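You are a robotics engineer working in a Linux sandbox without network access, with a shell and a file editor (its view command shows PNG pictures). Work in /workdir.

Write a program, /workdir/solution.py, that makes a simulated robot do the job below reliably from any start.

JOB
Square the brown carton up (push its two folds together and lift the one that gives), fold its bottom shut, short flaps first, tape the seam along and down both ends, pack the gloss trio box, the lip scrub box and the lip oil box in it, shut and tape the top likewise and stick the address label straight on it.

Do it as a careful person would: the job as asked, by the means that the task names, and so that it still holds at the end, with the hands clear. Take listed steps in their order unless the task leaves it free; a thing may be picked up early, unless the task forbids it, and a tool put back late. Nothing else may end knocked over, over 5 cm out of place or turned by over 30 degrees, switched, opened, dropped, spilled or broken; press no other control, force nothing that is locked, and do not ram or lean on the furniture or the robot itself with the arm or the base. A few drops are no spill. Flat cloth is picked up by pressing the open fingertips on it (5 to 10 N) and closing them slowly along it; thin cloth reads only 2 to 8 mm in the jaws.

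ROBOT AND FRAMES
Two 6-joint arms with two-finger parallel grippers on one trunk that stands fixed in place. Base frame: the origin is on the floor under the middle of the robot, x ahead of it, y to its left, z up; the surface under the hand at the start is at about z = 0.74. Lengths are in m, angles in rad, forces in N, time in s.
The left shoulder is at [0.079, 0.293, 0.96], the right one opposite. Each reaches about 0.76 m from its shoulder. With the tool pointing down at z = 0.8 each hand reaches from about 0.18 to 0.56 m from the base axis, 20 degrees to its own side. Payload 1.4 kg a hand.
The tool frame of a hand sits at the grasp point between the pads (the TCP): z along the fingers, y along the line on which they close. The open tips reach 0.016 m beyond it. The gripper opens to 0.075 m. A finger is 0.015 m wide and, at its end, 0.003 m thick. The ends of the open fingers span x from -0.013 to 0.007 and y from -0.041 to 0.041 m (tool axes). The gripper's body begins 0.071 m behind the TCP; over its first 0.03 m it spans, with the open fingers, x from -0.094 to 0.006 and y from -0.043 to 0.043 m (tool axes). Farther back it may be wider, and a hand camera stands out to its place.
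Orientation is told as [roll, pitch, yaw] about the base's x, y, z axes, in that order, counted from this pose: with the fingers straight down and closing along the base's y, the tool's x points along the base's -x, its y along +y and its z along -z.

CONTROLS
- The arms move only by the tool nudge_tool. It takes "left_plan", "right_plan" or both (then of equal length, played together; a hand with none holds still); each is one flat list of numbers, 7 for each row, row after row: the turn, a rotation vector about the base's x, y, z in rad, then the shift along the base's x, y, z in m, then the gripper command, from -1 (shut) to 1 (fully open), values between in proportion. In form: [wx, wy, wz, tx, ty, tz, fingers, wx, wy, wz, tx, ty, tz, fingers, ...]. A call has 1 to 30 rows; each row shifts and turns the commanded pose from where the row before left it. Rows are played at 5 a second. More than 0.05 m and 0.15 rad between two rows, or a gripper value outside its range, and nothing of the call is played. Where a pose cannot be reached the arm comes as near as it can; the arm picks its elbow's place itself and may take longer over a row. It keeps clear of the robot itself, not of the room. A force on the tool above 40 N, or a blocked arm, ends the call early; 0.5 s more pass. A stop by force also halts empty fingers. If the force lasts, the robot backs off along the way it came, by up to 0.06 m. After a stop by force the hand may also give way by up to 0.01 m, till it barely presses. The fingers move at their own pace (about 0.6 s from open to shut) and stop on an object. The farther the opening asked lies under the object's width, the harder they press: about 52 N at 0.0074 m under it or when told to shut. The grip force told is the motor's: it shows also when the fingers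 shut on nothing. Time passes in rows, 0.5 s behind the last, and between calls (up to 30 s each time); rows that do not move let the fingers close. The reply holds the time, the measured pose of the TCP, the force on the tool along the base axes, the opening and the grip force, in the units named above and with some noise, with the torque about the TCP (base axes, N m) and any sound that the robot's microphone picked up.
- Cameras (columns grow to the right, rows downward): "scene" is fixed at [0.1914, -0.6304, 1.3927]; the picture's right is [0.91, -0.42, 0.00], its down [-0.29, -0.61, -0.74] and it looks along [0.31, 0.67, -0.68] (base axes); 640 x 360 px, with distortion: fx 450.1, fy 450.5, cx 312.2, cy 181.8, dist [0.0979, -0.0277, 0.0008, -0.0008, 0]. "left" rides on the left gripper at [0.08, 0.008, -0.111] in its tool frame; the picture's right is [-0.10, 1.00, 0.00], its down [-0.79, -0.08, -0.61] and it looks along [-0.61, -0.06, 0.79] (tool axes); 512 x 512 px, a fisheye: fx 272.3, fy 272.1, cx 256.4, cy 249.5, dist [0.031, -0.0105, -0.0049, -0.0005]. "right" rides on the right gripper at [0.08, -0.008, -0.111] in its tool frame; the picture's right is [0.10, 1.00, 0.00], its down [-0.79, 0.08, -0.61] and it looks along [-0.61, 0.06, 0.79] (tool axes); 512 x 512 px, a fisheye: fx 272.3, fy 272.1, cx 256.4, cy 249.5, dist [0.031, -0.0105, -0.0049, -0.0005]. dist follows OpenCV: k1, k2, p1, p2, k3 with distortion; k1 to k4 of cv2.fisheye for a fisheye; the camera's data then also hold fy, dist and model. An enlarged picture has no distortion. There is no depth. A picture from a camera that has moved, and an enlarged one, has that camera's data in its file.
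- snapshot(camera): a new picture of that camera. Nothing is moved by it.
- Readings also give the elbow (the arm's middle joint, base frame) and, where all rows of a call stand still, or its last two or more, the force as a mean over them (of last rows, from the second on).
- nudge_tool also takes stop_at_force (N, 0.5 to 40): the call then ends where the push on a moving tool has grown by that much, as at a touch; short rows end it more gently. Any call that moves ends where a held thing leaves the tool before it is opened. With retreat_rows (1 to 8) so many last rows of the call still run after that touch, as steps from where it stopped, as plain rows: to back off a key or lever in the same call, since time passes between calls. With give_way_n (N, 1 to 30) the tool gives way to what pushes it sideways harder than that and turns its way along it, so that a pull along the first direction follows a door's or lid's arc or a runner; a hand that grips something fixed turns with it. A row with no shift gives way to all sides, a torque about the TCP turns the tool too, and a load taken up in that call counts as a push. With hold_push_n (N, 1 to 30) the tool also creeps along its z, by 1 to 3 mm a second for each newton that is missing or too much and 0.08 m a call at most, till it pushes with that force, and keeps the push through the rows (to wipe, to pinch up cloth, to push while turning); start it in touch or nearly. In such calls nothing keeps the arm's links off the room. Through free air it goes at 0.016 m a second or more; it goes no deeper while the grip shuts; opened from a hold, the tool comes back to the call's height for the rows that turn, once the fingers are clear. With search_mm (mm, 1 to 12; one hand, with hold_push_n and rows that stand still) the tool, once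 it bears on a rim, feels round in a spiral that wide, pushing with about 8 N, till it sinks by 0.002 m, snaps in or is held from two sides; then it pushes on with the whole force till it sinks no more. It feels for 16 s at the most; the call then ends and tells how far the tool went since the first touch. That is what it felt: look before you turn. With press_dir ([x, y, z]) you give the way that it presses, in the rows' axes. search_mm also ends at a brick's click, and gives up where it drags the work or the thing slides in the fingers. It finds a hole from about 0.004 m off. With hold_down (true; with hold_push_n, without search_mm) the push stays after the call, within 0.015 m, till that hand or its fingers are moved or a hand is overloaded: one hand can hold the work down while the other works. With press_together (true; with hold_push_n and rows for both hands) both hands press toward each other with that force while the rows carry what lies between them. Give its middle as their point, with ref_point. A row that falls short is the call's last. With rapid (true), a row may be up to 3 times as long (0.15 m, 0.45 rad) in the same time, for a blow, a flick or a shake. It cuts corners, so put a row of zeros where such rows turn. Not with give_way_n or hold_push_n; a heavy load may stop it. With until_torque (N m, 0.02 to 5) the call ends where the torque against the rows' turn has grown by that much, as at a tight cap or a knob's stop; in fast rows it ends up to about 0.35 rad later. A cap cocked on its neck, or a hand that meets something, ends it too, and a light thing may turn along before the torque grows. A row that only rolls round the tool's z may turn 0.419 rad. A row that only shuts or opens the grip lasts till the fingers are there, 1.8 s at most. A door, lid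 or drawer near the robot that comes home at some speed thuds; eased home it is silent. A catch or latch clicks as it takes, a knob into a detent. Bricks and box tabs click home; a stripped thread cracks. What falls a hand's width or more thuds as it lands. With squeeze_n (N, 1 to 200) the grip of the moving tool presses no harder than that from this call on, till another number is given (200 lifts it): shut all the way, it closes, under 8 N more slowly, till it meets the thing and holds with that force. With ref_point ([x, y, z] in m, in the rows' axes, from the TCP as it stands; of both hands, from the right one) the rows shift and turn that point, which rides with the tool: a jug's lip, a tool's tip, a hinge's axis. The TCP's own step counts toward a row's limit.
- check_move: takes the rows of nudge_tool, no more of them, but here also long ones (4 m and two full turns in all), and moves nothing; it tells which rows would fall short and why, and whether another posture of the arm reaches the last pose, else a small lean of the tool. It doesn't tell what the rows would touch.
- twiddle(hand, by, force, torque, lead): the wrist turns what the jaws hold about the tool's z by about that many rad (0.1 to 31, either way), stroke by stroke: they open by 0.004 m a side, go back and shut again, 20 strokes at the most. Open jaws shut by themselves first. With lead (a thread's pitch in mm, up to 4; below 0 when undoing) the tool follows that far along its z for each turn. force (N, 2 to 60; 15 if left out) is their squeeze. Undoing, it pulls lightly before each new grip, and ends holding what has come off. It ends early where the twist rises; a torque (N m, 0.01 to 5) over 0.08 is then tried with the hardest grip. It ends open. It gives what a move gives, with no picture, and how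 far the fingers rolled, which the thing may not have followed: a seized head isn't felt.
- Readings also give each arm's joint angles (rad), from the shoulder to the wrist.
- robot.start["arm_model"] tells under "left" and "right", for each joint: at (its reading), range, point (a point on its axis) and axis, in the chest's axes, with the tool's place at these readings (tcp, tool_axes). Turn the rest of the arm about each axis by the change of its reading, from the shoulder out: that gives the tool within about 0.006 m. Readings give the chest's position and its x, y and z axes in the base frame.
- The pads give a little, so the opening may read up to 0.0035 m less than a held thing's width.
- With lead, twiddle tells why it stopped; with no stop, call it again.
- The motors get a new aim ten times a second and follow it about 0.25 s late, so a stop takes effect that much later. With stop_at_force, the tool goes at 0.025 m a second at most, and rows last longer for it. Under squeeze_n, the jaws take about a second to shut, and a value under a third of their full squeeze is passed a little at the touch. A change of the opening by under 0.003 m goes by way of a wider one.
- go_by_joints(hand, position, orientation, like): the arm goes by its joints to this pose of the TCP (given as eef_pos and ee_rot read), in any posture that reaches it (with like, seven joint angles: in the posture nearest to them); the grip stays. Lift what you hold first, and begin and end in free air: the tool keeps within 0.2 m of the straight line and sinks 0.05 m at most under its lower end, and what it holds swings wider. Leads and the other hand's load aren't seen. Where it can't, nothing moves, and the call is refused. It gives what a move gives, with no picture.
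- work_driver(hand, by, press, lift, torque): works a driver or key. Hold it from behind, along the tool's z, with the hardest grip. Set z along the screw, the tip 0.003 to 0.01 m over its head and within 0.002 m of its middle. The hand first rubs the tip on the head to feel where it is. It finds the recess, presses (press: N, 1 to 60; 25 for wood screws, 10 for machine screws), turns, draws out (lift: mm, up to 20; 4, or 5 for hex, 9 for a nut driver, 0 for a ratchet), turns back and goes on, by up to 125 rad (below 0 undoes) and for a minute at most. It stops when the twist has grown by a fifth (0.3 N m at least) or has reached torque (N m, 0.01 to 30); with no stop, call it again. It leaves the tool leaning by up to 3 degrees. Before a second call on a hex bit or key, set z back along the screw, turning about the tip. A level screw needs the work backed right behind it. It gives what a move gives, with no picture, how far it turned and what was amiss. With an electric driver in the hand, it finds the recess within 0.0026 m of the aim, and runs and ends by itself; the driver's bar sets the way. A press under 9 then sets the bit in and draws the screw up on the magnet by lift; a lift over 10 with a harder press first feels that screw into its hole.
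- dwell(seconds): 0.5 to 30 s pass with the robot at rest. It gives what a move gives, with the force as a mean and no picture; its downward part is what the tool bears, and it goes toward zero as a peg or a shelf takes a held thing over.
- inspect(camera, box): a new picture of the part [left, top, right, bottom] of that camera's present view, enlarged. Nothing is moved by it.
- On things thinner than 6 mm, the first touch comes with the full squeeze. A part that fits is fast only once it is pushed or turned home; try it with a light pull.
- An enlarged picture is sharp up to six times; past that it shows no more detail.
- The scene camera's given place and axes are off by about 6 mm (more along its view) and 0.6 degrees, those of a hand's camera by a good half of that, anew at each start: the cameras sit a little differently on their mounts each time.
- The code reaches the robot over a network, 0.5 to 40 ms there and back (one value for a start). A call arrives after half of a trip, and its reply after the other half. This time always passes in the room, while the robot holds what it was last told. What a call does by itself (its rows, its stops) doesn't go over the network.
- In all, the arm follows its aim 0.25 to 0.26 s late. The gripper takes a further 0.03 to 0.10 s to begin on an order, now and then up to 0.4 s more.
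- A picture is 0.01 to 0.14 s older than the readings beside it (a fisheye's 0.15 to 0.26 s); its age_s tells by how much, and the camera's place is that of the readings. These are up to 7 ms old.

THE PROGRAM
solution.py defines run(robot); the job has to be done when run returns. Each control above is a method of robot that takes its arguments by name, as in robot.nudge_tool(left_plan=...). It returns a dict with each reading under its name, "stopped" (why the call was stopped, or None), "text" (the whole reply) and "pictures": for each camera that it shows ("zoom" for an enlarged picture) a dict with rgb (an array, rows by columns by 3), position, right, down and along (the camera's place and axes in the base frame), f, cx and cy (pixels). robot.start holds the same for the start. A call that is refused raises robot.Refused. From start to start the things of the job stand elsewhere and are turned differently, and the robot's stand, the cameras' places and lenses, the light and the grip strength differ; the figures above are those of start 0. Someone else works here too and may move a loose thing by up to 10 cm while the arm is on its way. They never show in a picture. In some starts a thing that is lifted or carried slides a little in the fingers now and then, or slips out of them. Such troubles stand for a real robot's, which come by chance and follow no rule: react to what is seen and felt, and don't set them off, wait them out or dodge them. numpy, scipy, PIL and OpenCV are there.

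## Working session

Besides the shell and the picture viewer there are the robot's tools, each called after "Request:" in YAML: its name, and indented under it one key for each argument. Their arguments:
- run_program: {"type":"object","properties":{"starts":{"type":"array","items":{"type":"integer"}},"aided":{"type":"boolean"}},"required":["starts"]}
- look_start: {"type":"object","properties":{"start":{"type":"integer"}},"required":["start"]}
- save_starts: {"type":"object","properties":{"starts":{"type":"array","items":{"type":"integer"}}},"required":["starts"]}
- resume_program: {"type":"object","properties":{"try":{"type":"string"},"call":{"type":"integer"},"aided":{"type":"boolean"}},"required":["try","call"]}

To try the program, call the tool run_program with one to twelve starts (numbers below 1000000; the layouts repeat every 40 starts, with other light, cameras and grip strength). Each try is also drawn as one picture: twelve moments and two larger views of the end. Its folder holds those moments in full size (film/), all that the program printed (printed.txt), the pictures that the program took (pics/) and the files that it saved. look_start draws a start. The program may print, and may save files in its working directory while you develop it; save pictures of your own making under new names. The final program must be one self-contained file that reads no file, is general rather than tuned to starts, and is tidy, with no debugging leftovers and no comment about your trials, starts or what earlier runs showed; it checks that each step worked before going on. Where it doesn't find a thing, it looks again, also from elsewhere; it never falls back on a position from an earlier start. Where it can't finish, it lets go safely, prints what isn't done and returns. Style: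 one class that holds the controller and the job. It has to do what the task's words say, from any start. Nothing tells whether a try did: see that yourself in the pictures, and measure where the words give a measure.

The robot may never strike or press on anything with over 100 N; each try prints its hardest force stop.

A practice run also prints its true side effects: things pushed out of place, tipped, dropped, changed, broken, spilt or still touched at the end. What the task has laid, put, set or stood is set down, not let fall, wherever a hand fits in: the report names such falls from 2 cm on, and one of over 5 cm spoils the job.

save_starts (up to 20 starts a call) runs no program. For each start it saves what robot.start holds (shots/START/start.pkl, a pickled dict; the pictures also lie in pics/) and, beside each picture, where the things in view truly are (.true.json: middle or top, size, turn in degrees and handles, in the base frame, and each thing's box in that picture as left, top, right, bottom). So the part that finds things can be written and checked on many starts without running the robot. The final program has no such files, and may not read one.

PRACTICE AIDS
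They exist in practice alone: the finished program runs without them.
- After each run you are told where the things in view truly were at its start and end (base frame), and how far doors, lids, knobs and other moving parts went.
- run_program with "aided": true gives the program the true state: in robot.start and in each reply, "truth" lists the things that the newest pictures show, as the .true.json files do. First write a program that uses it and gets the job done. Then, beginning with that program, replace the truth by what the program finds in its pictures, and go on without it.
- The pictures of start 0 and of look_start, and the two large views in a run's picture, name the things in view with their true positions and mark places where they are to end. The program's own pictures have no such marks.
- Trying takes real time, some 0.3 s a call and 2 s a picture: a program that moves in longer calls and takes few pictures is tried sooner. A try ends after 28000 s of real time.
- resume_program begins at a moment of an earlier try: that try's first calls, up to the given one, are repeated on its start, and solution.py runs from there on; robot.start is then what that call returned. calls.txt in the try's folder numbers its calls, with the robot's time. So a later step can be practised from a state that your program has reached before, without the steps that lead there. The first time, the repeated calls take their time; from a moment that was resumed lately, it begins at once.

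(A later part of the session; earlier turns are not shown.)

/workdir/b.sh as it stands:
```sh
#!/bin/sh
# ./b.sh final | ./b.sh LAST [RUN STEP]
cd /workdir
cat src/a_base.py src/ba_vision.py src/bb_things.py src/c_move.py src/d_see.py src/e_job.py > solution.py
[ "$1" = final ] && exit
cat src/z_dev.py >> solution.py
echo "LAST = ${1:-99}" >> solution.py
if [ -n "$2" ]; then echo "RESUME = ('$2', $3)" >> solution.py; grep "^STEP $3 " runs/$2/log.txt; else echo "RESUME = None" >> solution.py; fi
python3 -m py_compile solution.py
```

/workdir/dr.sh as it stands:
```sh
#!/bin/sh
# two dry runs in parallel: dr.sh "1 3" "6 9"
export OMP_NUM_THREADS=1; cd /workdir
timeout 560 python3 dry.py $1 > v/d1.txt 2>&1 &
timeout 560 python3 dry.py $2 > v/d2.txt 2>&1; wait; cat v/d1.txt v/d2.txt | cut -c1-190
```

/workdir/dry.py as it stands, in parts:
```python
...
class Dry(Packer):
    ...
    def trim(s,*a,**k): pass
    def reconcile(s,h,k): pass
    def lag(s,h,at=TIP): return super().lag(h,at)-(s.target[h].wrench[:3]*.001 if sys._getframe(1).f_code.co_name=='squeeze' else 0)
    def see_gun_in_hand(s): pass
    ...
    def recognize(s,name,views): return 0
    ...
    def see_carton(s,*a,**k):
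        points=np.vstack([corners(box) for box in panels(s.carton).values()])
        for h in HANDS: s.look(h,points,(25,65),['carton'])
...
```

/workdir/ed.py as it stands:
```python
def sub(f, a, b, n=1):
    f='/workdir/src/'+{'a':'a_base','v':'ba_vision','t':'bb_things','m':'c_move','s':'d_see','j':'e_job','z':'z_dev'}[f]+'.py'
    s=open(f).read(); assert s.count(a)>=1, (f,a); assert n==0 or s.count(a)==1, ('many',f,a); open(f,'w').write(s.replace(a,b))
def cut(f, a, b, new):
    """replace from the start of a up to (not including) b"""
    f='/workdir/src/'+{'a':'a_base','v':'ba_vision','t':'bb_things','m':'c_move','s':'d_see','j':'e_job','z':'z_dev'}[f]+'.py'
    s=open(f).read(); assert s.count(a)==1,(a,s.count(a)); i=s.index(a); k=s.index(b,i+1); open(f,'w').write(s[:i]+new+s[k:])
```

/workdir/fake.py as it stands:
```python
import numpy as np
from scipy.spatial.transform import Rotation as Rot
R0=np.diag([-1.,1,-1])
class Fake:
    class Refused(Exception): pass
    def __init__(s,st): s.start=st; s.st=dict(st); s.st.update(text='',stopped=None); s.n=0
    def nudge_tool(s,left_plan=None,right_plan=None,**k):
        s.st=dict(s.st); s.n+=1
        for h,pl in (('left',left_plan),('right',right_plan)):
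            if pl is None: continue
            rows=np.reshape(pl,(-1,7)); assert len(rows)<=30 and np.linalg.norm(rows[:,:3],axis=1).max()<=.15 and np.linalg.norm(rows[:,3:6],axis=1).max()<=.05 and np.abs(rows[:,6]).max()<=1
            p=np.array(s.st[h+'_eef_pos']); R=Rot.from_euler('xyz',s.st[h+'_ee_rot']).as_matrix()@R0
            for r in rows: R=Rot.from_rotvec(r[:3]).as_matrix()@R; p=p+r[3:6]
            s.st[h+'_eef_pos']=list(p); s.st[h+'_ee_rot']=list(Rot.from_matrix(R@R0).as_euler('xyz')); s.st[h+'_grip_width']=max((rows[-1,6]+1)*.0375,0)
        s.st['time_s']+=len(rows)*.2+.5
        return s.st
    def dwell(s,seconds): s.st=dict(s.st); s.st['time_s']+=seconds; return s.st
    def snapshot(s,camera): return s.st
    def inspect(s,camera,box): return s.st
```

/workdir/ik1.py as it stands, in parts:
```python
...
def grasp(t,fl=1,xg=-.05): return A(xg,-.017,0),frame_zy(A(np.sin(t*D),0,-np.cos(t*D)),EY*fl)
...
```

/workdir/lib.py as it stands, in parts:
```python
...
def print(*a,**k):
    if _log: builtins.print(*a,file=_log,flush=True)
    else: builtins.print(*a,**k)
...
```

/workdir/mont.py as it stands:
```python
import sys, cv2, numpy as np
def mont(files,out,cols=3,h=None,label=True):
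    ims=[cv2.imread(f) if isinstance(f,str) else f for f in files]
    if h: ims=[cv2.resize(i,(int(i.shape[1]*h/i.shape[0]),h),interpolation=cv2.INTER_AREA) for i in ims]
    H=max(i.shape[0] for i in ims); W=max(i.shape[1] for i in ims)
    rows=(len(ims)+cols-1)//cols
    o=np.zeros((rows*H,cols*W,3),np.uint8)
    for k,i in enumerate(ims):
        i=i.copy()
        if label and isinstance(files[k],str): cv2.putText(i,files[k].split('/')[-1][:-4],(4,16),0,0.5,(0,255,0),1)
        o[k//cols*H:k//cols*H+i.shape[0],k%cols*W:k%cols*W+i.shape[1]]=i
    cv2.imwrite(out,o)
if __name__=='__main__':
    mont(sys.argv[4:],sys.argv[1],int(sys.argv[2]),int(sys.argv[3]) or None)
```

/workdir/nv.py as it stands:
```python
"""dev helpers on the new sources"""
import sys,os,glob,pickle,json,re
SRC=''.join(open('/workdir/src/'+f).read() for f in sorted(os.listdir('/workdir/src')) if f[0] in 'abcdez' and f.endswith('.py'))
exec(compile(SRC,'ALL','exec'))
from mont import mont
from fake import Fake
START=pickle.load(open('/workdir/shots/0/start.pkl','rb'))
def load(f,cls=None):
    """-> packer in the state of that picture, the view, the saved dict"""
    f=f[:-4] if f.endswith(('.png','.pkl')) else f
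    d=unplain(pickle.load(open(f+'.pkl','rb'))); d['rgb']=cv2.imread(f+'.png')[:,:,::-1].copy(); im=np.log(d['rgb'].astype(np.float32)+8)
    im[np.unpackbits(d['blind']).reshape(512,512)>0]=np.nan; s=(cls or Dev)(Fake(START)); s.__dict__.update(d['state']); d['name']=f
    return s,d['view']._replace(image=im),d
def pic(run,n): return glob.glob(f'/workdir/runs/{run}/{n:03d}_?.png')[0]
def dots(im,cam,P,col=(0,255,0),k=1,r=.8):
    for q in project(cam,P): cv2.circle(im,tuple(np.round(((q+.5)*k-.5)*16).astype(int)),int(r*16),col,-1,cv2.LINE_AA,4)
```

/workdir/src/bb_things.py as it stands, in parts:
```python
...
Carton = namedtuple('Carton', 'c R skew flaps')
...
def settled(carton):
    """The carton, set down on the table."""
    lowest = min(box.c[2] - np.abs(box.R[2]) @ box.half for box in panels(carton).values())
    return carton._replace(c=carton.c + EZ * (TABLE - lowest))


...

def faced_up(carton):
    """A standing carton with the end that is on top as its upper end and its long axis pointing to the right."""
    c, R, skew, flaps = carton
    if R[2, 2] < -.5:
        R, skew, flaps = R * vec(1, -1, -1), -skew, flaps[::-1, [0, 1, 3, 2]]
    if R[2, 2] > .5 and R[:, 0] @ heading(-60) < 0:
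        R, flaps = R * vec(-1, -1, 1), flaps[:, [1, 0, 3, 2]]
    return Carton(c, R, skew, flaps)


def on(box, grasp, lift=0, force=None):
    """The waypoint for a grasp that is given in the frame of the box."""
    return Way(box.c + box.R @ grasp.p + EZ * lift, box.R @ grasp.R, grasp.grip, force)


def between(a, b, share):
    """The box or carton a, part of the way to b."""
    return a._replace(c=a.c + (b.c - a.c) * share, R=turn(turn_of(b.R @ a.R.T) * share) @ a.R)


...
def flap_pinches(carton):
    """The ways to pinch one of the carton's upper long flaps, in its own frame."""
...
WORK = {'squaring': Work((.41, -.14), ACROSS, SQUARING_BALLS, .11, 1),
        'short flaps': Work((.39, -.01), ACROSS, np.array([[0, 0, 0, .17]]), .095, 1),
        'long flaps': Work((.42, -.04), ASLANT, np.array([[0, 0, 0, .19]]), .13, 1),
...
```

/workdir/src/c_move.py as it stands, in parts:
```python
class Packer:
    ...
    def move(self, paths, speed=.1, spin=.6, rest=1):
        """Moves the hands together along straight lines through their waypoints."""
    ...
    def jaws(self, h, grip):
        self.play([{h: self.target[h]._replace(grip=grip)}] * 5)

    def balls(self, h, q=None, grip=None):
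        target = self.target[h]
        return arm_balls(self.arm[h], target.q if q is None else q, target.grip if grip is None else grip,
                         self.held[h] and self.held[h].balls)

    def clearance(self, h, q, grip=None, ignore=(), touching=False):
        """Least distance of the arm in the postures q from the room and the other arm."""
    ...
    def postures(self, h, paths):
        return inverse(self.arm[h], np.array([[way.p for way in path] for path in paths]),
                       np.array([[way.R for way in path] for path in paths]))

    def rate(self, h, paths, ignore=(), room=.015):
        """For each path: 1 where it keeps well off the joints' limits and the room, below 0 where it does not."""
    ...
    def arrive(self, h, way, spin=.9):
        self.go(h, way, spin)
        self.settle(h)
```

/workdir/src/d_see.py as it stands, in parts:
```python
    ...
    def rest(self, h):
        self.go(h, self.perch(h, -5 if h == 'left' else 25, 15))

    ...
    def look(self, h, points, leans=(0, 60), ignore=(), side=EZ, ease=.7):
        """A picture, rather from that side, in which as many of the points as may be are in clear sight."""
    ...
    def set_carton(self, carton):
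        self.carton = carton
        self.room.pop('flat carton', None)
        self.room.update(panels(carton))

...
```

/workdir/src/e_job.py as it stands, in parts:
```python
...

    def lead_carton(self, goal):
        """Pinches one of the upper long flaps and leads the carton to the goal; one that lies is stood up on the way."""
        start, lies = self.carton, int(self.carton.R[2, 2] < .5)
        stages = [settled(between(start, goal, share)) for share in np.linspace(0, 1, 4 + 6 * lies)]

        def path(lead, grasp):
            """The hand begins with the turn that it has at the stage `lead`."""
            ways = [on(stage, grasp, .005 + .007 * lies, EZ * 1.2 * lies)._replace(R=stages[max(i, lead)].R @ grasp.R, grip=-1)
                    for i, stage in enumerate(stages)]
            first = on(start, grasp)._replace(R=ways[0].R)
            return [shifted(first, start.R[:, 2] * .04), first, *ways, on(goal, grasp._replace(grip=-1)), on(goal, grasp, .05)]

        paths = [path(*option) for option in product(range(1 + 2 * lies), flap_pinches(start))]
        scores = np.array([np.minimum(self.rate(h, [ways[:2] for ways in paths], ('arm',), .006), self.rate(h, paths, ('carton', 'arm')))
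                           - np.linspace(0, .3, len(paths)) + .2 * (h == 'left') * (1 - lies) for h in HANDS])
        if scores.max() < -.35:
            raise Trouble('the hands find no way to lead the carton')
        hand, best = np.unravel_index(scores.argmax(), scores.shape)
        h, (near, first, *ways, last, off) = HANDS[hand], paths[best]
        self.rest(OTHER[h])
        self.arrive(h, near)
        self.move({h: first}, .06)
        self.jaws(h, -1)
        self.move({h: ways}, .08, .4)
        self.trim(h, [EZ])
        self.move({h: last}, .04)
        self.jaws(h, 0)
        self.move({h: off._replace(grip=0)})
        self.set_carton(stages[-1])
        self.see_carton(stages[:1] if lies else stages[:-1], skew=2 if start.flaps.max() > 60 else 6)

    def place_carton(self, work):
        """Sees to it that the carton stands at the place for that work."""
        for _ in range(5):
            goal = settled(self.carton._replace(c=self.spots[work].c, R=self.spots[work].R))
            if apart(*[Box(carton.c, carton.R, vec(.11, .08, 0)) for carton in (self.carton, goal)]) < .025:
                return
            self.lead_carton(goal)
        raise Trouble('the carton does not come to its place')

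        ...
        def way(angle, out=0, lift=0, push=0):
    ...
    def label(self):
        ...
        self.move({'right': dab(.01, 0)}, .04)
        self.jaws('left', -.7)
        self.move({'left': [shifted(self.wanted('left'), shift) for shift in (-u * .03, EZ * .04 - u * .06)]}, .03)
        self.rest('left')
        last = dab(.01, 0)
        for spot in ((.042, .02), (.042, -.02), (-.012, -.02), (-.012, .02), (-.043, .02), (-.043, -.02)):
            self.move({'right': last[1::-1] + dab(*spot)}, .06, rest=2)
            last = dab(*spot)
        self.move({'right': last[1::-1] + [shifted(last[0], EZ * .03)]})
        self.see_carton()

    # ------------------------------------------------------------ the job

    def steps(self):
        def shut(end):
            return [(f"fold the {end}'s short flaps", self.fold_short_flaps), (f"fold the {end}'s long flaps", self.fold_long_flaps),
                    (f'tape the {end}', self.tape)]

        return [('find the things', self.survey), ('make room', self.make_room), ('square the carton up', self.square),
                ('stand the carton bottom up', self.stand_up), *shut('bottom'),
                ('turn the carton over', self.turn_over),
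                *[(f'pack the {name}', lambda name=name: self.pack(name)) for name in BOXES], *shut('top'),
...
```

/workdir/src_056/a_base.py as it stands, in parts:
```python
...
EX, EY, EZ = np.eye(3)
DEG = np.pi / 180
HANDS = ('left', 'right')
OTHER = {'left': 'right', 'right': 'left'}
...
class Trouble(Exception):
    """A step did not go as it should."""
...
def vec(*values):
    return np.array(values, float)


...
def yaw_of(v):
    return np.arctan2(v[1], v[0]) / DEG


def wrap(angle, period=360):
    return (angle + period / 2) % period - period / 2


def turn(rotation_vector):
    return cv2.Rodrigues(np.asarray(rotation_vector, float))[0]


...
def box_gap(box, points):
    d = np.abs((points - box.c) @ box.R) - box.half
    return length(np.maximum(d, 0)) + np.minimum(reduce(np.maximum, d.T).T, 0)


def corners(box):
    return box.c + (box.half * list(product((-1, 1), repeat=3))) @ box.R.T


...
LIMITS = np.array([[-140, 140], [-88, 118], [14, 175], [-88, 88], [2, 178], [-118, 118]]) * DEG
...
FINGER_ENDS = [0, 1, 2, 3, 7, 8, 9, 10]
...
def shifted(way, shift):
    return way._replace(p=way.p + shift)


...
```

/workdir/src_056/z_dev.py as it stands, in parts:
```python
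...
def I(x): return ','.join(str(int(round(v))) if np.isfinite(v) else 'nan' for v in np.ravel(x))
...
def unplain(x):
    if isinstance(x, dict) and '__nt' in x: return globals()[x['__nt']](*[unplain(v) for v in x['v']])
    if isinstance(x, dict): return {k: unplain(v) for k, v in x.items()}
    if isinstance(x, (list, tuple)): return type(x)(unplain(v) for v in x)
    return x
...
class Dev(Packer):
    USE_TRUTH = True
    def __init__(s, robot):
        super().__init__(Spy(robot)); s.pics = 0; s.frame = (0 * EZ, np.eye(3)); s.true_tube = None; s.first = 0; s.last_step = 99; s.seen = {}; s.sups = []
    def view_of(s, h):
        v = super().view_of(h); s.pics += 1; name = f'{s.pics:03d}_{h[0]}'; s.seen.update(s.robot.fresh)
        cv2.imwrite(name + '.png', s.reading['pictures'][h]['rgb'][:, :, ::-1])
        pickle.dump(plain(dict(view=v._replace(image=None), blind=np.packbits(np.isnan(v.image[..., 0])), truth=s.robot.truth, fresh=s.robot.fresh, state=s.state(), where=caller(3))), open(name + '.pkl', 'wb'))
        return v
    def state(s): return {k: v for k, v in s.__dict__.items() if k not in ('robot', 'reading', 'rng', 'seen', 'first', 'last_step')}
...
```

```bash
cd /workdir; cat > t50.py <<'EOF'
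from nv import *
LE=int(os.environ.get('LE',3))
def why(s,h,path,ignore):
    q,m=s.postures(h,[path]); q=q[0]; C,r=s.balls(h,q,path[0].grip); r[FINGER_ENDS]=-1
    g={n:(round(float((box_gap(b,C)-r).min())*1e3),int((box_gap(b,C)-r).min(1).argmin())) for n,b in s.room.items() if not n.startswith(ignore)}
    L=np.minimum(q-LIMITS[:,0],LIMITS[:,1]-q); k=np.unravel_index(L.argmin(),L.shape)
    return f"m{m.min()/DEG:.0f} j{k[1]+1}@{k[0]} {({n:v for n,v in g.items() if v[0]<10})} cl{s.clearance(h,q,path[0].grip,ignore,True).min()*1e3:.0f}"
for st in sys.argv[1:]:
    d=unplain(pickle.load(open(f'runs/056_start{st}/step3.pkl','rb'))); s=Dev(Fake(START)); s.__dict__.update(d['state'])
    c,R,sk,fl=s.carton; s.set_carton(Carton(c,R*vec(1,-1,-1),-sk,fl[::-1,[0,1,3,2]])); start=s.carton
    goal=settled(start._replace(c=s.spots['short flaps'].c,R=s.spots['short flaps'].R)); lies=1
    stages=[settled(between(start,goal,x)) for x in np.linspace(0,1,10)]
    def path(lead,grasp):
        ways=[on(stage,grasp,.012)._replace(R=stages[max(i,lead)].R@grasp.R,grip=-1) for i,stage in enumerate(stages)]
        first=on(start,grasp)._replace(R=ways[0].R)
        return [shifted(first,start.R[:,2]*.03),first,*ways,on(goal,grasp._replace(grip=-1)),on(goal,grasp,.05)]
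    names=list(product(range(LE),(0,-45,45),(0,-15,15,-30,30,-45,45,-60,60),(1,-1),(1,-1)))
    paths=[path(*o) for o in product(range(LE),flap_pinches(start))]; t=time.time(); out=[]
    for h in HANDS:
        a=s.rate(h,[w[:2] for w in paths],('arm',),.006); b=s.rate(h,paths,('carton','arm')); sc=np.minimum(a,b)-np.linspace(0,.3,len(paths)); i=sc.argmax()
        q=s.postures(h,[paths[i]])[0][0]/DEG
        out.append(f"{h[0]} {sc[i]:.2f} ({a[i]:.1f},{b[i]:.1f}) {names[i]} {I(q[0])}")
    i=names.index((LE-1,-45,45,1,1))
    print(st,I(c[:2]*1e3),I(yaw_of(R[:,0])),*out,why(s,'left',paths[i],('carton','arm')),sep=' | ')
EOF
for le in 3 4 5; do LE=$le python3 t50.py 162 164 167 168 170 171 183 184; done
```

```text
162 | 422,-43 | -99 | l 0.47 (0.7,0.7) (2, 0, 45, 1, 1) -67,16,161,-74,78,71 | r 0.40 (0.6,0.6) (2, 0, -45, 1, -1) 71,12,163,-67,121,-67 | m5 j3@0 {} cl13
164 | 455,-7 | -95 | l -0.17 (0.1,0.1) (2, -45, 60, 1, 1) -37,17,170,-86,118,77 | r -0.23 (0.1,0.1) (2, 45, -60, 1, -1) 51,16,171,-87,83,-73 | m-10 j4@13 {} cl29
167 | 406,-107 | -90 | l 0.03 (0.5,0.3) (2, -45, 60, 1, 1) -69,22,157,-78,83,71 | r -0.38 (-0.1,-0.1) (2, -45, -45, 1, -1) 67,4,177,-77,110,-70 | m12 j4@13 {'trunk': (3, 0)} cl3
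168 | 401,-169 | -94 | l 0.01 (0.7,0.3) (2, -45, 60, 1, 1) -73,28,146,-74,82,71 | r -0.28 (-0.1,-0.1) (1, 45, -60, 1, 1) -24,21,177,-77,11,68 | m19 j4@13 {'trunk': (3, 0)} cl3
170 | 424,-64 | -89 | l 0.32 (0.9,0.6) (2, -45, 45, 1, 1) -69,16,157,-68,68,70 | r -0.24 (-0.0,-0.0) (2, 0, -15, -1, -1) 77,61,149,-85,146,-54 | m12 j4@13 {} cl13
171 | 421,-7 | -95 | l 0.25 (0.5,0.5) (2, 0, 45, 1, 1) -66,13,164,-73,76,71 | r 0.57 (0.8,0.8) (2, 0, -45, 1, -1) 74,15,159,-66,120,-68 | m2 j3@0 {} cl13
183 | 407,-167 | -94 | l 0.30 (0.8,0.6) (2, -45, 60, 1, 1) -71,27,145,-72,84,71 | r -0.30 (-0.1,-0.1) (1, 45, -60, 1, 1) -23,23,177,-82,12,71 | m19 j4@13 {'trunk': (5, 0)} cl5
184 | 412,-19 | -104 | l 0.02 (0.2,0.2) (2, 0, 45, 1, 1) -60,13,170,-80,88,74 | r 0.32 (1.0,0.5) (2, 0, -45, 1, -1) 78,16,153,-57,130,-62 | m-2 j3@0 {} cl13
162 | 422,-43 | -99 | l 0.52 (0.7,0.7) (2, 0, 45, 1, 1) -67,16,161,-74,78,71 | r 0.46 (0.6,0.6) (2, 0, -45, 1, -1) 71,12,163,-67,121,-67 | m9 j3@0 {} cl32
164 | 455,-7 | -95 | l 0.09 (0.4,0.4) (3, -45, 60, 1, 1) -36,5,168,-66,120,71 | r 0.01 (0.3,0.3) (3, 45, -60, 1, -1) 48,3,169,-66,78,-66 | m-10 j4@13 {} cl45
167 | 406,-107 | -90 | l 0.69 (1.0,1.0) (3, -45, 60, 1, 1) -67,14,156,-64,87,62 | r -0.31 (-0.1,-0.1) (2, -45, -45, 1, -1) 67,4,177,-77,110,-70 | m12 j4@13 {} cl15
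168 | 401,-169 | -94 | l 0.71 (1.0,1.0) (3, -45, 60, 1, 1) -72,22,145,-62,85,62 | r -0.23 (-0.1,-0.1) (1, 45, -60, 1, 1) -24,21,177,-77,11,68 | m19 j4@13 {} cl14
170 | 424,-64 | -89 | l 0.44 (0.7,0.7) (3, -45, 60, 1, 1) -58,10,161,-66,94,65 | r -0.11 (0.1,0.1) (3, 0, -45, 1, -1) 60,-12,172,-49,100,-64 | m12 j4@13 {} cl26
171 | 421,-7 | -95 | l 0.30 (0.5,0.5) (2, 0, 45, 1, 1) -66,13,164,-73,76,71 | r 0.63 (0.8,0.8) (2, 0, -45, 1, -1) 74,15,159,-66,120,-68 | m6 j3@0 {} cl28
183 | 407,-167 | -94 | l 0.73 (1.0,1.0) (3, -45, 60, 1, 1) -69,21,144,-61,87,62 | r -0.25 (-0.1,-0.1) (1, 45, -60, 1, 1) -23,23,177,-82,12,71 | m19 j4@13 {} cl18
184 | 412,-19 | -104 | l 0.18 (0.4,0.4) (3, 0, 45, 1, 1) -59,0,167,-58,90,66 | r 0.55 (1.0,0.8) (3, 0, -45, 1, -1) 75,7,151,-40,122,-53 | m2 j3@0 {} cl31
162 | 422,-43 | -99 | l 0.56 (0.7,0.7) (2, 0, 45, 1, 1) -67,16,161,-74,78,71 | r 0.50 (0.8,0.7) (3, 0, -45, 1, -1) 68,1,160,-46,114,-59 | m14 j3@0 {} cl44
164 | 455,-7 | -95 | l 0.30 (0.6,0.6) (4, -45, 60, 1, 1) -34,-2,163,-49,123,66 | r 0.21 (0.5,0.5) (4, 45, -60, 1, -1) 45,-5,165,-50,73,-60 | m-10 j4@13 {} cl49
167 | 406,-107 | -90 | l 0.74 (1.0,1.0) (3, -45, 60, 1, 1) -67,14,156,-64,87,62 | r -0.18 (0.1,0.1) (4, 0, -45, 1, -1) 49,-38,173,-19,87,-60 | m12 j4@13 {} cl26
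168 | 401,-169 | -94 | l 0.77 (1.0,1.0) (3, -45, 60, 1, 1) -72,22,145,-62,85,62 | r -0.18 (0.1,0.1) (4, 45, -60, 1, -1) -11,-47,173,17,25,-105 | m19 j4@13 {} cl25
170 | 424,-64 | -89 | l 0.60 (0.9,0.9) (4, -45, 60, 1, 1) -56,4,157,-52,99,57 | r 0.17 (0.4,0.4) (4, 0, -45, 1, -1) 56,-20,167,-30,93,-58 | m12 j4@13 {} cl38
171 | 421,-7 | -95 | l 0.34 (0.5,0.5) (2, 0, 45, 1, 1) -66,13,164,-73,76,71 | r 0.66 (0.8,0.8) (2, 0, -45, 1, -1) 74,15,159,-66,120,-68 | m12 j3@0 {} cl37
183 | 407,-167 | -94 | l 0.78 (1.0,1.0) (3, -45, 60, 1, 1) -69,21,144,-61,87,62 | r -0.19 (0.1,0.1) (4, 45, -60, 1, -1) -9,-47,173,15,26,-102 | m19 j4@13 {} cl29
184 | 412,-19 | -104 | l 0.35 (0.7,0.6) (4, 0, 45, 1, 1) -57,-7,161,-39,94,59 | r 0.60 (1.0,0.8) (3, 0, -45, 1, -1) 75,7,151,-40,122,-53 | m8 j3@0 {} cl42
```

```bash
cd /workdir; cat > p4.py <<'EOF'
from ed import *
sub('t', 'def faced_up(carton):', '''def tipped(carton, angle):
    """The lying carton, tipped up about the far rim of its lower wall."""
    rim, tilt = carton.c - carton.R @ vec(0, .08, .13), turn(-carton.R[:, 0] * angle * DEG)
    return carton._replace(c=rim + tilt @ (carton.c - rim), R=tilt @ carton.R)


def faced_up(carton):''')
cut('j', '    def lead_carton(self', '    def place_carton', '''    def lead_carton(self, goal):
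        """Pinches one of the upper long flaps and leads the carton to the goal.

        One that lies is first tipped up in the loose jaws, till the flap is in line with them, and then stood on its end.
        """
        start, lies, paths = self.carton, int(self.carton.R[2, 2] < .5), []
        for tilt in (20, 30, 40) if lies else (0,):
            tilts = [tipped(start, tilt * share) for share in (0, .5, 1)]
            stages = [settled(between(tilts[-1], goal, share)) for share in np.linspace(0, 1, 6)]
            for grasp in flap_pinches(start):
                first, *up = [on(state, grasp)._replace(R=tilts[-1].R @ grasp.R) for state in tilts]
                paths.append([shifted(first, start.R[:, 2] * .032), first, *up,
                              *[on(state, grasp, .005 + .005 * lies, EZ * lies) for state in stages], on(goal, grasp), on(goal, grasp, .05)])
        scores = np.array([np.minimum(self.rate(h, [ways[:2] for ways in paths], ('arm',), .006), self.rate(h, paths, ('carton', 'arm')))
                           - np.linspace(0, .3, len(paths)) + .2 * (h == 'left') * (1 - lies) for h in HANDS])
        if scores.max() < -.35:
            raise Trouble('the hands find no way to lead the carton')
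        hand, best = np.unravel_index(scores.argmax(), scores.shape)
        h, ways = HANDS[hand], [way._replace(grip=None) for way in paths[best]]
        self.rest(OTHER[h])
        self.arrive(h, paths[best][0])
        self.move({h: ways[1]}, .06)
        if lies:
            self.jaws(h, -.3)
            self.move({h: ways[2:4]}, .08)
        self.jaws(h, -1)
        self.move({h: ways[4:-2]}, .08, .4)
        self.trim(h, [EZ])
        self.move({h: ways[-2]}, .04)
        self.jaws(h, 0)
        self.move({h: ways[-1]})
        self.set_carton(goal)
        self.see_carton([start] + [between(start, goal, .5)] * (1 - lies), skew=2 if start.flaps.max() > 60 else 6)

''')
sub('j', '''        self.move({'right': last[1::-1] + [shifted(last[0], EZ * .03)]})
        self.see_carton()
''', '''        self.move({'right': last[1::-1] + [shifted(last[0], EZ * .03)]})
        self.check_label(place)

    def check_label(self, place):
        self.room['label'] = place
        for h in ('right', 'left', 'right'):
            off = self.recognize('label', [self.look(h, corners(place), (0, 40), ['label'])])
            if off is not None and abs(wrap(yaw_of(self.room['label'].R[:, 0] @ place.R), 180)) < 5:
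                return
        if off is None:
            raise Trouble('the label is not seen on the carton')
        print('Not done: the label does not lie straight.')
''')
EOF
python3 p4.py && ./b.sh 99 && sed -i 's/    def lag(s,h,at=TIP)/    def check_label(s,place): s.look("right",corners(place),(0,40))\n    def lag(s,h,at=TIP)/' dry.py && ./dr.sh "27 33" "39 16"
```

```text
== layout 27
   spots {'squar': '38,-16', 'short': '38,-2', 'long ': '42,-13', 'packi': '38,-1'}
   slide flat carton 445,-308 -83 -> 380,-160 ['-16,0/25/0', '16,0/10/0'] {}
      choose pick:1330 0.3 [r 0.30 m6 j6@0 {}]
      choose pick:1330 0.3 [r 0.30 m6 j6@0 {}]
   sim 1089 calls 438
== layout 33
   spots {'squar': '41,-14', 'short': '39,-1', 'long ': '42,-4', 'packi': '39,0'}
   slide flat carton 563,-230 -69 -> 410,-140 ['-16,0/25/45', '16,0/25/0'] {}
   sim 1182 calls 479
== layout 39
   spots {'squar': '36,-13', 'short': '38,-5', 'long ': '41,-10', 'packi': '37,-2'}
   slide flat carton 466,-249 -99 -> 360,-130 ['-16,0/25/0', '16,0/10/0'] {}
      roll 0.39 7 (40, -1, 15) (40, -1, 65)
      roll 0.24 18 (33, -1, 35) (33, 1, 55)
      choose pick:1330 0.28 [l 0.28 m35 j3@0 {'label feeder': 4}]
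   sim 1164 calls 473
== layout 16
   spots {'squar': '45,-14', 'short': '44,-1', 'long ': '47,-4', 'packi': '43,6'}
   slide flat carton 515,-211 -114 -> 450,-140 ['-16,0/38/0', '16,0/10/0'] {}
      roll 0.43 5 (40, 1, 15) (33, -1, 45)
   sim 1166 calls 475
```

```bash
cd /workdir; sed -i 's/    USE_TRUTH = True/    USE_TRUTH = False/' src/z_dev.py; ./b.sh 99
```

```text
(no output)
```

Request:
run_program:
  starts: [200,201,205,212,217,218,219,220,222,227,233,239]
  aided: true

```text
start 200: the program ran to its end; ended at 1618 s after 705 calls; force stops 0; side effects: none; picture: runs/057_start200/film.png
truly, at the start (base frame, m): brown carton middle [0.449, -0.05, 0.742], turned -96.0 degrees; gloss trio box middle [0.356, 0.224, 0.753], turned 102.0 degrees; brown carton inside top [0.404, -0.046, 0.823], turned -96.0 degrees; lip scrub box middle [0.492, 0.42, 0.76], turned 102.0 degrees; lip oil box middle [0.598, 0.069, 0.756], turned -23.0 degrees; address label middle [0.602, 0.258, 0.815], turned -55.0 degrees; brown carton front bottom flap middle [0.358, -0.042, 0.742], turned to 0.0 degrees (shut 90.0, open 0.0); brown carton left bottom flap middle [0.365, -0.012, 0.748], turned to 0.0 degrees (shut 90.0, open 0.0); brown carton back bottom flap middle [0.342, -0.201, 0.751], turned to 0.0 degrees (shut 90.0, open 0.0); brown carton left wall middle [0.452, -0.02, 0.748], turned to 2.0 degrees (shut 90.0, open 0.0); brown carton right bottom flap middle [0.343, -0.231, 0.745], turned to -0.0 degrees (shut 90.0, open 0.0); brown carton back wall middle [0.433, -0.21, 0.751], turned to 178.0 degrees (shut 90.0, open 0.0); brown carton right wall middle [0.43, -0.24, 0.745], turned to 2.0 degrees (shut 90.0, open 0.0); brown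 carton left top flap middle [0.539, -0.029, 0.748], turned to 0.0 degrees (shut 90.0, open 0.0); brown carton front top flap middle [0.54, -0.059, 0.742], turned to 0.0 degrees (shut 90.0, open 0.0); brown carton back top flap middle [0.524, -0.218, 0.751], turned to 0.0 degrees (shut 90.0, open 0.0)
truly, at the end (base frame, m): brown carton middle [0.386, -0.105, 0.792], turned 148.0 degrees; address label middle [0.444, 0.002, 0.845], turned -121.0 degrees; red tape gun middle [0.443, -0.432, 0.769], turned 4.0 degrees; brown carton right top flap middle [0.367, 0.005, 0.837], turned to 93.5 degrees (shut 90.0, open 0.0); brown carton right wall middle [0.332, 0.025, 0.792], turned to 87.6 degrees (shut 90.0, open 0.0); brown carton back top flap middle [0.446, 0.002, 0.843], turned to 90.4 degrees (shut 90.0, open 0.0); brown carton back wall middle [0.467, 0.037, 0.792], turned to 92.4 degrees (shut 90.0, open 0.0); label feeder middle [0.623, 0.273, 0.777], turned -55.0 degrees; brown carton front top flap middle [0.408, -0.071, 0.843], turned to 90.2 degrees (shut 90.0, open 0.0); brown carton left top flap middle [0.486, -0.073, 0.838], turned to 92.1 degrees (shut 90.0, open 0.0); brown carton left wall middle [0.522, -0.093, 0.792], turned to 87.6 degrees (shut 90.0, open 0.0)
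truly, parts that move: brown carton front bottom flap turns from 90 (shut) to 0 (open) degrees: 0 at the start, 0 to 90.4 on the way, 90 at the end; brown carton left bottom flap turns from 90 (shut) to 0 (open) degrees: 0 at the start, 0 to 157.7 on the way, 89.7 at the end; brown carton back bottom flap turns from 90 (shut) to 0 (open) degrees: 0 at the start, -2 to 90.4 on the way, 90 at the end; brown carton left wall turns from 90 (shut) to 0 (open) degrees: 2 at the start, 2 to 135 on the way, 87.6 at the end; brown carton right bottom flap turns from 90 (shut) to 0 (open) degrees: -0 at the start, -0 to 154.8 on the way, 89.7 at the end; brown carton back wall turns from 90 (shut) to 0 (open) degrees: 178 at the start, 45 to 178 on the way, 92.4 at the end; brown carton right wall turns from 90 (shut) to 0 (open) degrees: 2 at the start, 2 to 135 on the way, 87.6 at the end; brown carton left top flap turns from 90 (shut) to 0 (open) degrees: 0 at the start, -0.2 to 151.9 on the way, 92.1 at the end
Trying to tape the top: a move was stopped (stopped in row 8 (right hand): the held thing left the tool; the commanded pose is now the measured one).

start 201: the program ran to its end; ended at 1638 s after 730 calls; force stops 0; side effects: none; picture: runs/057_start201/film.png
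truly, at the start (base frame, m): brown carton middle [0.484, -0.186, 0.742], turned -53.0 degrees; gloss trio box middle [0.476, 0.091, 0.753], turned -19.0 degrees; brown carton inside top [0.448, -0.213, 0.823], turned -53.0 degrees; lip scrub box middle [0.491, 0.247, 0.76], turned -56.0 degrees; lip oil box middle [0.536, 0.359, 0.756], turned -99.0 degrees; address label middle [0.639, 0.097, 0.815], turned -99.0 degrees; brown carton left bottom flap middle [0.396, -0.215, 0.748], turned to 0.0 degrees (shut 90.0, open 0.0); brown carton front bottom flap middle [0.411, -0.242, 0.742], turned to 0.0 degrees (shut 90.0, open 0.0); brown carton left wall middle [0.465, -0.162, 0.748], turned to 2.0 degrees (shut 90.0, open 0.0); brown carton left top flap middle [0.535, -0.109, 0.748], turned to 0.0 degrees (shut 90.0, open 0.0); brown carton front top flap middle [0.556, -0.131, 0.742], turned to 0.0 degrees (shut 90.0, open 0.0); brown carton back bottom flap middle [0.508, -0.369, 0.751], turned to 0.0 degrees (shut 90.0, open 0.0); brown carton back wall middle [0.581, -0.313, 0.751], turned to 178.0 degrees (shut 90.0, open 0.0); label feeder middle [0.664, 0.093, 0.777], turned -99.0 degrees; brown carton right bottom flap middle [0.53, -0.39, 0.745], turned to -0.0 degrees (shut 90.0, open 0.0); brown carton right wall middle [0.599, -0.337, 0.745], turned to 2.0 degrees (shut 90.0, open 0.0)
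truly, at the end (base frame, m): brown carton middle [0.403, -0.151, 0.792], turned 155.0 degrees; address label middle [0.446, -0.041, 0.845], turned -115.0 degrees; brown carton front top flap middle [0.42, -0.114, 0.843], turned to 90.2 degrees (shut 90.0, open 0.0); red tape gun middle [0.52, -0.565, 0.769], turned -8.0 degrees; brown carton right top flap middle [0.371, -0.044, 0.836], turned to 93.9 degrees (shut 90.0, open 0.0); brown carton right wall middle [0.333, -0.028, 0.792], turned to 87.7 degrees (shut 90.0, open 0.0); brown carton back top flap middle [0.449, -0.037, 0.843], turned to 90.2 degrees (shut 90.0, open 0.0); brown carton back wall middle [0.467, 0.0, 0.792], turned to 92.3 degrees (shut 90.0, open 0.0); brown carton left top flap middle [0.499, -0.107, 0.837], turned to 92.7 degrees (shut 90.0, open 0.0); brown carton left wall middle [0.536, -0.123, 0.792], turned to 87.7 degrees (shut 90.0, open 0.0); brown carton back bottom flap middle [0.449, -0.037, 0.742], turned to 90.0 degrees (shut 90.0, open 0.0)
truly, parts that move: brown carton left bottom flap turns from 90 (shut) to 0 (open) degrees: 0 at the start, 0 to 157.5 on the way, 89.7 at the end; brown carton front bottom flap turns from 90 (shut) to 0 (open) degrees: 0 at the start, -0.3 to 90.5 on the way, 90 at the end; brown carton left wall turns from 90 (shut) to 0 (open) degrees: 2 at the start, 2 to 135 on the way, 87.7 at the end; brown carton left top flap turns from 90 (shut) to 0 (open) degrees: 0 at the start, -0.2 to 153 on the way, 92.7 at the end; brown carton front top flap turns from 90 (shut) to 0 (open) degrees: 0 at the start, -33.4 to 90.4 on the way, 90.2 at the end; brown carton back bottom flap turns from 90 (shut) to 0 (open) degrees: 0 at the start, -3.3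 to 90.2 on the way, 90 at the end; brown carton back wall turns from 90 (shut) to 0 (open) degrees: 178 at the start, 45 to 178 on the way, 92.3 at the end; brown carton right bottom flap turns from 90 (shut) to 0 (open) degrees: -0 at the start, -0 to 153.3 on the way, 89.7 at the end

start 205: the program ran to its end; ended at 1912 s after 841 calls; force stops 0; side effects: none; picture: runs/057_start205/film.png
truly, at the start (base frame, m): gloss trio box middle [0.425, 0.046, 0.753], turned -35.0 degrees; brown carton inside top [0.413, -0.134, 0.823], turned -98.0 degrees; lip scrub box middle [0.273, 0.024, 0.76], turned 167.0 degrees; lip oil box middle [0.445, 0.183, 0.756], turned 49.0 degrees; address label middle [0.593, 0.163, 0.815], turned -66.0 degrees; brown carton front bottom flap middle [0.366, -0.127, 0.742], turned to 0.0 degrees (shut 90.0, open 0.0); brown carton left bottom flap middle [0.375, -0.098, 0.748], turned to 0.0 degrees (shut 90.0, open 0.0); brown carton back bottom flap middle [0.343, -0.285, 0.751], turned to 0.0 degrees (shut 90.0, open 0.0); brown carton right bottom flap middle [0.343, -0.316, 0.745], turned to -0.0 degrees (shut 90.0, open 0.0); brown carton left wall middle [0.461, -0.111, 0.748], turned to 2.0 degrees (shut 90.0, open 0.0); brown carton back wall middle [0.434, -0.299, 0.751], turned to 178.0 degrees (shut 90.0, open 0.0); brown carton right wall middle [0.43, -0.329, 0.745], turned to 2.0 degrees (shut 90.0, open 0.0); label feeder middle [0.617, 0.174, 0.777], turned -66.0 degrees; brown carton left top flap middle [0.548, -0.123, 0.748], turned to 0.0 degrees (shut 90.0, open 0.0); brown carton front top flap middle [0.547, -0.153, 0.742], turned to 0.0 degrees (shut 90.0, open 0.0); brown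 carton back top flap middle [0.524, -0.312, 0.751], turned to 0.0 degrees (shut 90.0, open 0.0)
truly, at the end (base frame, m): brown carton middle [0.386, -0.169, 0.792], turned 148.0 degrees; address label middle [0.444, -0.072, 0.845], turned -122.0 degrees; red tape gun middle [0.431, -0.48, 0.769], turned 4.0 degrees; brown carton front top flap middle [0.407, -0.135, 0.843], turned to 90.2 degrees (shut 90.0, open 0.0); brown carton right top flap middle [0.368, -0.061, 0.839], turned to 90.0 degrees (shut 90.0, open 0.0); brown carton left top flap middle [0.489, -0.137, 0.839], turned to 90.0 degrees (shut 90.0, open 0.0); brown carton right wall middle [0.334, -0.04, 0.792], turned to 89.5 degrees (shut 90.0, open 0.0); label feeder middle [0.617, 0.174, 0.777], turned -66.0 degrees; brown carton back top flap middle [0.45, -0.064, 0.843], turned to 90.3 degrees (shut 90.0, open 0.0); brown carton back wall middle [0.471, -0.029, 0.792], turned to 90.5 degrees (shut 90.0, open 0.0); brown carton left wall middle [0.523, -0.158, 0.792], turned to 89.5 degrees (shut 90.0, open 0.0); brown carton back bottom flap middle [0.45, -0.064, 0.742], turned to 90.0 degrees (shut 90.0, open 0.0)
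truly, parts that move: brown carton front bottom flap turns from 90 (shut) to 0 (open) degrees: 0 at the start, -1.8 to 90.4 on the way, 90 at the end; brown carton left bottom flap turns from 90 (shut) to 0 (open) degrees: 0 at the start, 0 to 152.4 on the way, 89.7 at the end; brown carton back bottom flap turns from 90 (shut) to 0 (open) degrees: 0 at the start, -5.2 to 90.4 on the way, 90 at the end; brown carton right bottom flap turns from 90 (shut) to 0 (open) degrees: -0 at the start, -0 to 154.6 on the way, 89.7 at the end; brown carton left wall turns from 90 (shut) to 0 (open) degrees: 2 at the start, 2 to 134.1 on the way, 89.5 at the end; brown carton back wall turns from 90 (shut) to 0 (open) degrees: 178 at the start, 45.9 to 178 on the way, 90.5 at the end; brown carton right wall turns from 90 (shut) to 0 (open) degrees: 2 at the start, 2 to 134.1 on the way, 89.5 at the end; brown carton left top flap turns from 90 (shut) to 0 (open) degrees: 0 at the start, -1.8 to 137.1 on the way, 90 at the end
Trying to tape the top: a move was stopped (stopped in row 11 (right hand): the held thing left the tool; the commanded pose is now the measured one).

start 212: the program ran to its end; ended at 551 s after 255 calls; force stops 0; side effects: none; picture: runs/057_start212/film.png
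truly, at the start (base frame, m): gloss trio box middle [0.253, -0.016, 0.753], turned -151.0 degrees; brown carton inside top [0.426, -0.106, 0.823], turned -125.0 degrees; lip scrub box middle [0.378, 0.294, 0.76], turned 49.0 degrees; lip oil box middle [0.533, 0.29, 0.756], turned 59.0 degrees; address label middle [0.537, 0.074, 0.815], turned -78.0 degrees; brown carton back bottom flap middle [0.296, -0.21, 0.751], turned to 0.0 degrees (shut 90.0, open 0.0); brown carton front bottom flap middle [0.388, -0.079, 0.742], turned to 0.0 degrees (shut 90.0, open 0.0); brown carton left bottom flap middle [0.408, -0.056, 0.748], turned to 0.0 degrees (shut 90.0, open 0.0); brown carton right bottom flap middle [0.282, -0.237, 0.745], turned to -0.0 degrees (shut 90.0, open 0.0); brown carton back wall middle [0.371, -0.262, 0.751], turned to 178.0 degrees (shut 90.0, open 0.0); brown carton left wall middle [0.48, -0.106, 0.748], turned to 2.0 degrees (shut 90.0, open 0.0); brown carton right wall middle [0.354, -0.287, 0.745], turned to 2.0 degrees (shut 90.0, open 0.0); label feeder middle [0.563, 0.08, 0.777], turned -78.0 degrees; brown carton back top flap middle [0.446, -0.314, 0.751], turned to 0.0 degrees (shut 90.0, open 0.0); brown carton front top flap middle [0.538, -0.183, 0.742], turned to 0.0 degrees (shut 90.0, open 0.0); brown carton left top flap middle [0.552, -0.156, 0.748], turned to 0.0 degrees (shut 90.0, open 0.0)
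truly, at the end (base frame, m): brown carton middle [0.347, -0.097, 0.742], turned -91.0 degrees; gloss trio box middle [0.326, 0.209, 0.753], turned -179.0 degrees; brown carton inside top [0.302, -0.096, 0.823], turned -91.0 degrees; lip scrub box middle [0.377, 0.296, 0.76], turned 49.0 degrees; lip oil box middle [0.533, 0.29, 0.756], turned 59.0 degrees; address label middle [0.537, 0.074, 0.815], turned -78.0 degrees; brown carton right bottom flap middle [0.255, -0.285, 0.746], turned to 0.1 degrees (shut 90.0, open 0.0); brown carton right wall middle [0.342, -0.287, 0.746], turned to 3.1 degrees (shut 90.0, open 0.0); brown carton back bottom flap middle [0.251, -0.255, 0.754], turned to 0.0 degrees (shut 90.0, open 0.0); brown carton back wall middle [0.343, -0.257, 0.754], turned to 176.9 degrees (shut 90.0, open 0.0); red tape gun middle [0.406, -0.567, 0.769], turned 6.0 degrees; brown carton back top flap middle [0.434, -0.259, 0.754], turned to 0.0 degrees (shut 90.0, open 0.0); label feeder middle [0.563, 0.08, 0.777], turned -78.0 degrees; brown carton front bottom flap middle [0.255, -0.095, 0.742], turned to 0.0 degrees (shut 90.0, open 0.0); brown carton left wall middle [0.347, -0.067, 0.75], turned to 3.1 degrees (shut 90.0, open 0.0); brown carton left bottom flap middle [0.26, -0.065, 0.75], turned to 0.0 degrees (shut 90.0, open 0.0)
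truly, parts that move: brown carton back bottom flap turns from 90 (shut) to 0 (open) degrees: 0 at the start, 0 to 0 on the way, 0 at the end; brown carton front bottom flap turns from 90 (shut) to 0 (open) degrees: 0 at the start, 0 to 0.1 on the way, 0 at the end; brown carton left bottom flap turns from 90 (shut) to 0 (open) degrees: 0 at the start, 0 to 0 on the way, 0 at the end; brown carton right bottom flap turns from 90 (shut) to 0 (open) degrees: -0 at the start, -0 to 0.1 on the way, 0.1 at the end; brown carton back wall turns from 90 (shut) to 0 (open) degrees: 178 at the start, 151.5 to 178 on the way, 176.9 at the end; brown carton left wall turns from 90 (shut) to 0 (open) degrees: 2 at the start, 2 to 28.5 on the way, 3.1 at the end; brown carton right wall turns from 90 (shut) to 0 (open) degrees: 2 at the start, 2 to 28.5 on the way, 3.1 at the end; brown carton back top flap turns from 90 (shut) to 0 (open) degrees: 0 at the start, 0 to 0 on the way, 0 at the end
Trying to square the carton up: neither fold gives.
Trying to square the carton up: neither fold gives.
Trying to square the carton up: neither fold gives.
Trying to square the carton up: neither fold gives.
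Not done: square the carton up; stand the carton bottom up; fold the bottom's short flaps; fold the bottom's long flaps; tape the bottom; turn the carton over; pack the gloss trio box; pack the lip scrub box; pack the lip oil box; fold the top's short flaps; fold the top's long flaps; tape the top; put the tape gun back; stick the label on

start 217: the program ran to its end; ended at 1909 s after 842 calls; force stops 0; side effects: none; picture: runs/057_start217/film.png
truly, at the start (base frame, m): gloss trio box middle [0.454, 0.128, 0.753], turned -91.0 degrees; brown carton inside top [0.489, -0.166, 0.823], turned -109.0 degrees; lip scrub box middle [0.618, 0.225, 0.76], turned -46.0 degrees; lip oil box middle [0.463, 0.256, 0.756], turned -45.0 degrees; address label middle [0.686, 0.094, 0.815], turned -85.0 degrees; brown carton back bottom flap middle [0.394, -0.302, 0.751], turned to 0.0 degrees (shut 90.0, open 0.0); brown carton front bottom flap middle [0.444, -0.151, 0.742], turned to 0.0 degrees (shut 90.0, open 0.0); brown carton left bottom flap middle [0.458, -0.124, 0.748], turned to 0.0 degrees (shut 90.0, open 0.0); brown carton right bottom flap middle [0.388, -0.332, 0.745], turned to -0.0 degrees (shut 90.0, open 0.0); brown carton back wall middle [0.48, -0.332, 0.751], turned to 178.0 degrees (shut 90.0, open 0.0); brown carton left wall middle [0.541, -0.151, 0.748], turned to 2.0 degrees (shut 90.0, open 0.0); brown carton right wall middle [0.47, -0.36, 0.745], turned to 2.0 degrees (shut 90.0, open 0.0); brown carton back top flap middle [0.567, -0.361, 0.751], turned to 0.0 degrees (shut 90.0, open 0.0); brown carton front top flap middle [0.618, -0.209, 0.742], turned to 0.0 degrees (shut 90.0, open 0.0); brown carton left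 top flap middle [0.623, -0.179, 0.748], turned to 0.0 degrees (shut 90.0, open 0.0); brown carton right top flap middle [0.553, -0.388, 0.745], turned to -0.0 degrees (shut 90.0, open 0.0)
truly, at the end (base frame, m): brown carton middle [0.422, -0.193, 0.792], turned 147.0 degrees; address label middle [0.479, -0.09, 0.845], turned -122.0 degrees; brown carton front top flap middle [0.444, -0.159, 0.843], turned to 90.2 degrees (shut 90.0, open 0.0); brown carton left top flap middle [0.522, -0.162, 0.839], turned to 90.0 degrees (shut 90.0, open 0.0); brown carton right top flap middle [0.404, -0.083, 0.839], turned to 90.0 degrees (shut 90.0, open 0.0); red tape gun middle [0.526, -0.565, 0.769], turned 12.0 degrees; brown carton left wall middle [0.558, -0.183, 0.792], turned to 87.8 degrees (shut 90.0, open 0.0); brown carton back top flap middle [0.483, -0.086, 0.843], turned to 90.3 degrees (shut 90.0, open 0.0); brown carton right wall middle [0.369, -0.062, 0.792], turned to 87.8 degrees (shut 90.0, open 0.0); brown carton back wall middle [0.505, -0.052, 0.792], turned to 92.2 degrees (shut 90.0, open 0.0)
truly, parts that move: brown carton back bottom flap turns from 90 (shut) to 0 (open) degrees: 0 at the start, -5.6 to 90.4 on the way, 90 at the end; brown carton front bottom flap turns from 90 (shut) to 0 (open) degrees: 0 at the start, -1.6 to 90.5 on the way, 90 at the end; brown carton left bottom flap turns from 90 (shut) to 0 (open) degrees: 0 at the start, -0.1 to 159.7 on the way, 89.7 at the end; brown carton right bottom flap turns from 90 (shut) to 0 (open) degrees: -0 at the start, -0 to 154 on the way, 89.7 at the end; brown carton back wall turns from 90 (shut) to 0 (open) degrees: 178 at the start, 48.9 to 178 on the way, 92.2 at the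 end; brown carton left wall turns from 90 (shut) to 0 (open) degrees: 2 at the start, 2 to 131.1 on the way, 87.8 at the end; brown carton right wall turns from 90 (shut) to 0 (open) degrees: 2 at the start, 2 to 131.1 on the way, 87.8 at the end; brown carton back top flap turns from 90 (shut) to 0 (open) degrees: 0 at the start, -29.7 to 90.3 on the way, 90.3 at the end
Trying to pack the lip scrub box: the lip scrub box does not come within reach.

start 218: the program ran to its end; ended at 1848 s after 822 calls; force stops 0; side effects: none; picture: runs/057_start218/film.png
truly, at the start (base frame, m): brown carton middle [0.489, -0.156, 0.742], turned -79.0 degrees; gloss trio box middle [0.366, 0.065, 0.753], turned 1.0 degrees; brown carton inside top [0.445, -0.165, 0.823], turned -79.0 degrees; lip scrub box middle [0.351, 0.159, 0.76], turned 87.0 degrees; lip oil box middle [0.61, 0.286, 0.756], turned -161.0 degrees; address label middle [0.635, 0.141, 0.815], turned -78.0 degrees; brown carton left bottom flap middle [0.397, -0.144, 0.748], turned to 0.0 degrees (shut 90.0, open 0.0); brown carton front bottom flap middle [0.399, -0.174, 0.742], turned to 0.0 degrees (shut 90.0, open 0.0); brown carton left wall middle [0.483, -0.127, 0.748], turned to 2.0 degrees (shut 90.0, open 0.0); brown carton back bottom flap middle [0.431, -0.331, 0.751], turned to 0.0 degrees (shut 90.0, open 0.0); label feeder middle [0.66, 0.146, 0.777], turned -78.0 degrees; brown carton left top flap middle [0.569, -0.11, 0.748], turned to 0.0 degrees (shut 90.0, open 0.0); brown carton back wall middle [0.52, -0.313, 0.751], turned to 178.0 degrees (shut 90.0, open 0.0); brown carton front top flap middle [0.578, -0.138, 0.742], turned to 0.0 degrees (shut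 90.0, open 0.0); brown carton back top flap middle [0.61, -0.295, 0.751], turned to 0.0 degrees (shut 90.0, open 0.0)
truly, at the end (base frame, m): brown carton middle [0.389, -0.162, 0.792], turned 150.0 degrees; address label middle [0.439, -0.058, 0.845], turned -120.0 degrees; brown carton front top flap middle [0.41, -0.127, 0.843], turned to 90.2 degrees (shut 90.0, open 0.0); red tape gun middle [0.507, -0.499, 0.769], turned 9.0 degrees; brown carton left top flap middle [0.489, -0.127, 0.839], turned to 90.0 degrees (shut 90.0, open 0.0); brown carton right top flap middle [0.367, -0.053, 0.838], turned to 91.2 degrees (shut 90.0, open 0.0); brown carton right wall middle [0.331, -0.034, 0.792], turned to 88.0 degrees (shut 90.0, open 0.0); brown carton back top flap middle [0.446, -0.053, 0.843], turned to 90.3 degrees (shut 90.0, open 0.0); brown carton left wall middle [0.525, -0.146, 0.792], turned to 88.0 degrees (shut 90.0, open 0.0); brown carton back wall middle [0.467, -0.018, 0.792], turned to 92.0 degrees (shut 90.0, open 0.0); label feeder middle [0.661, 0.146, 0.777], turned -79.0 degrees
truly, parts that move: brown carton left bottom flap turns from 90 (shut) to 0 (open) degrees: 0 at the start, 0 to 156.1 on the way, 89.7 at the end; brown carton front bottom flap turns from 90 (shut) to 0 (open) degrees: 0 at the start, -2 to 90.5 on the way, 90 at the end; brown carton left wall turns from 90 (shut) to 0 (open) degrees: 2 at the start, 2 to 130.6 on the way, 88 at the end; brown carton back bottom flap turns from 90 (shut) to 0 (open) degrees: 0 at the start, -5.9 to 90.4 on the way, 90 at the end; brown carton left top flap turns from 90 (shut) to 0 (open) degrees: 0 at the start, -0.5 to 146.9 on the way, 90 at the end; brown carton back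 wall turns from 90 (shut) to 0 (open) degrees: 178 at the start, 49.4 to 178 on the way, 92 at the end; brown carton front top flap turns from 90 (shut) to 0 (open) degrees: 0 at the start, -30.6 to 90.4 on the way, 90.2 at the end; brown carton back top flap turns from 90 (shut) to 0 (open) degrees: 0 at the start, -28.2 to 90.3 on the way, 90.3 at the end
Trying to find the things: the flat carton is not seen well enough to gauge the arms.

start 219: the program ran to its end; ended at 880 s after 325 calls; force stops 0; side effects: none; picture: runs/057_start219/film.png
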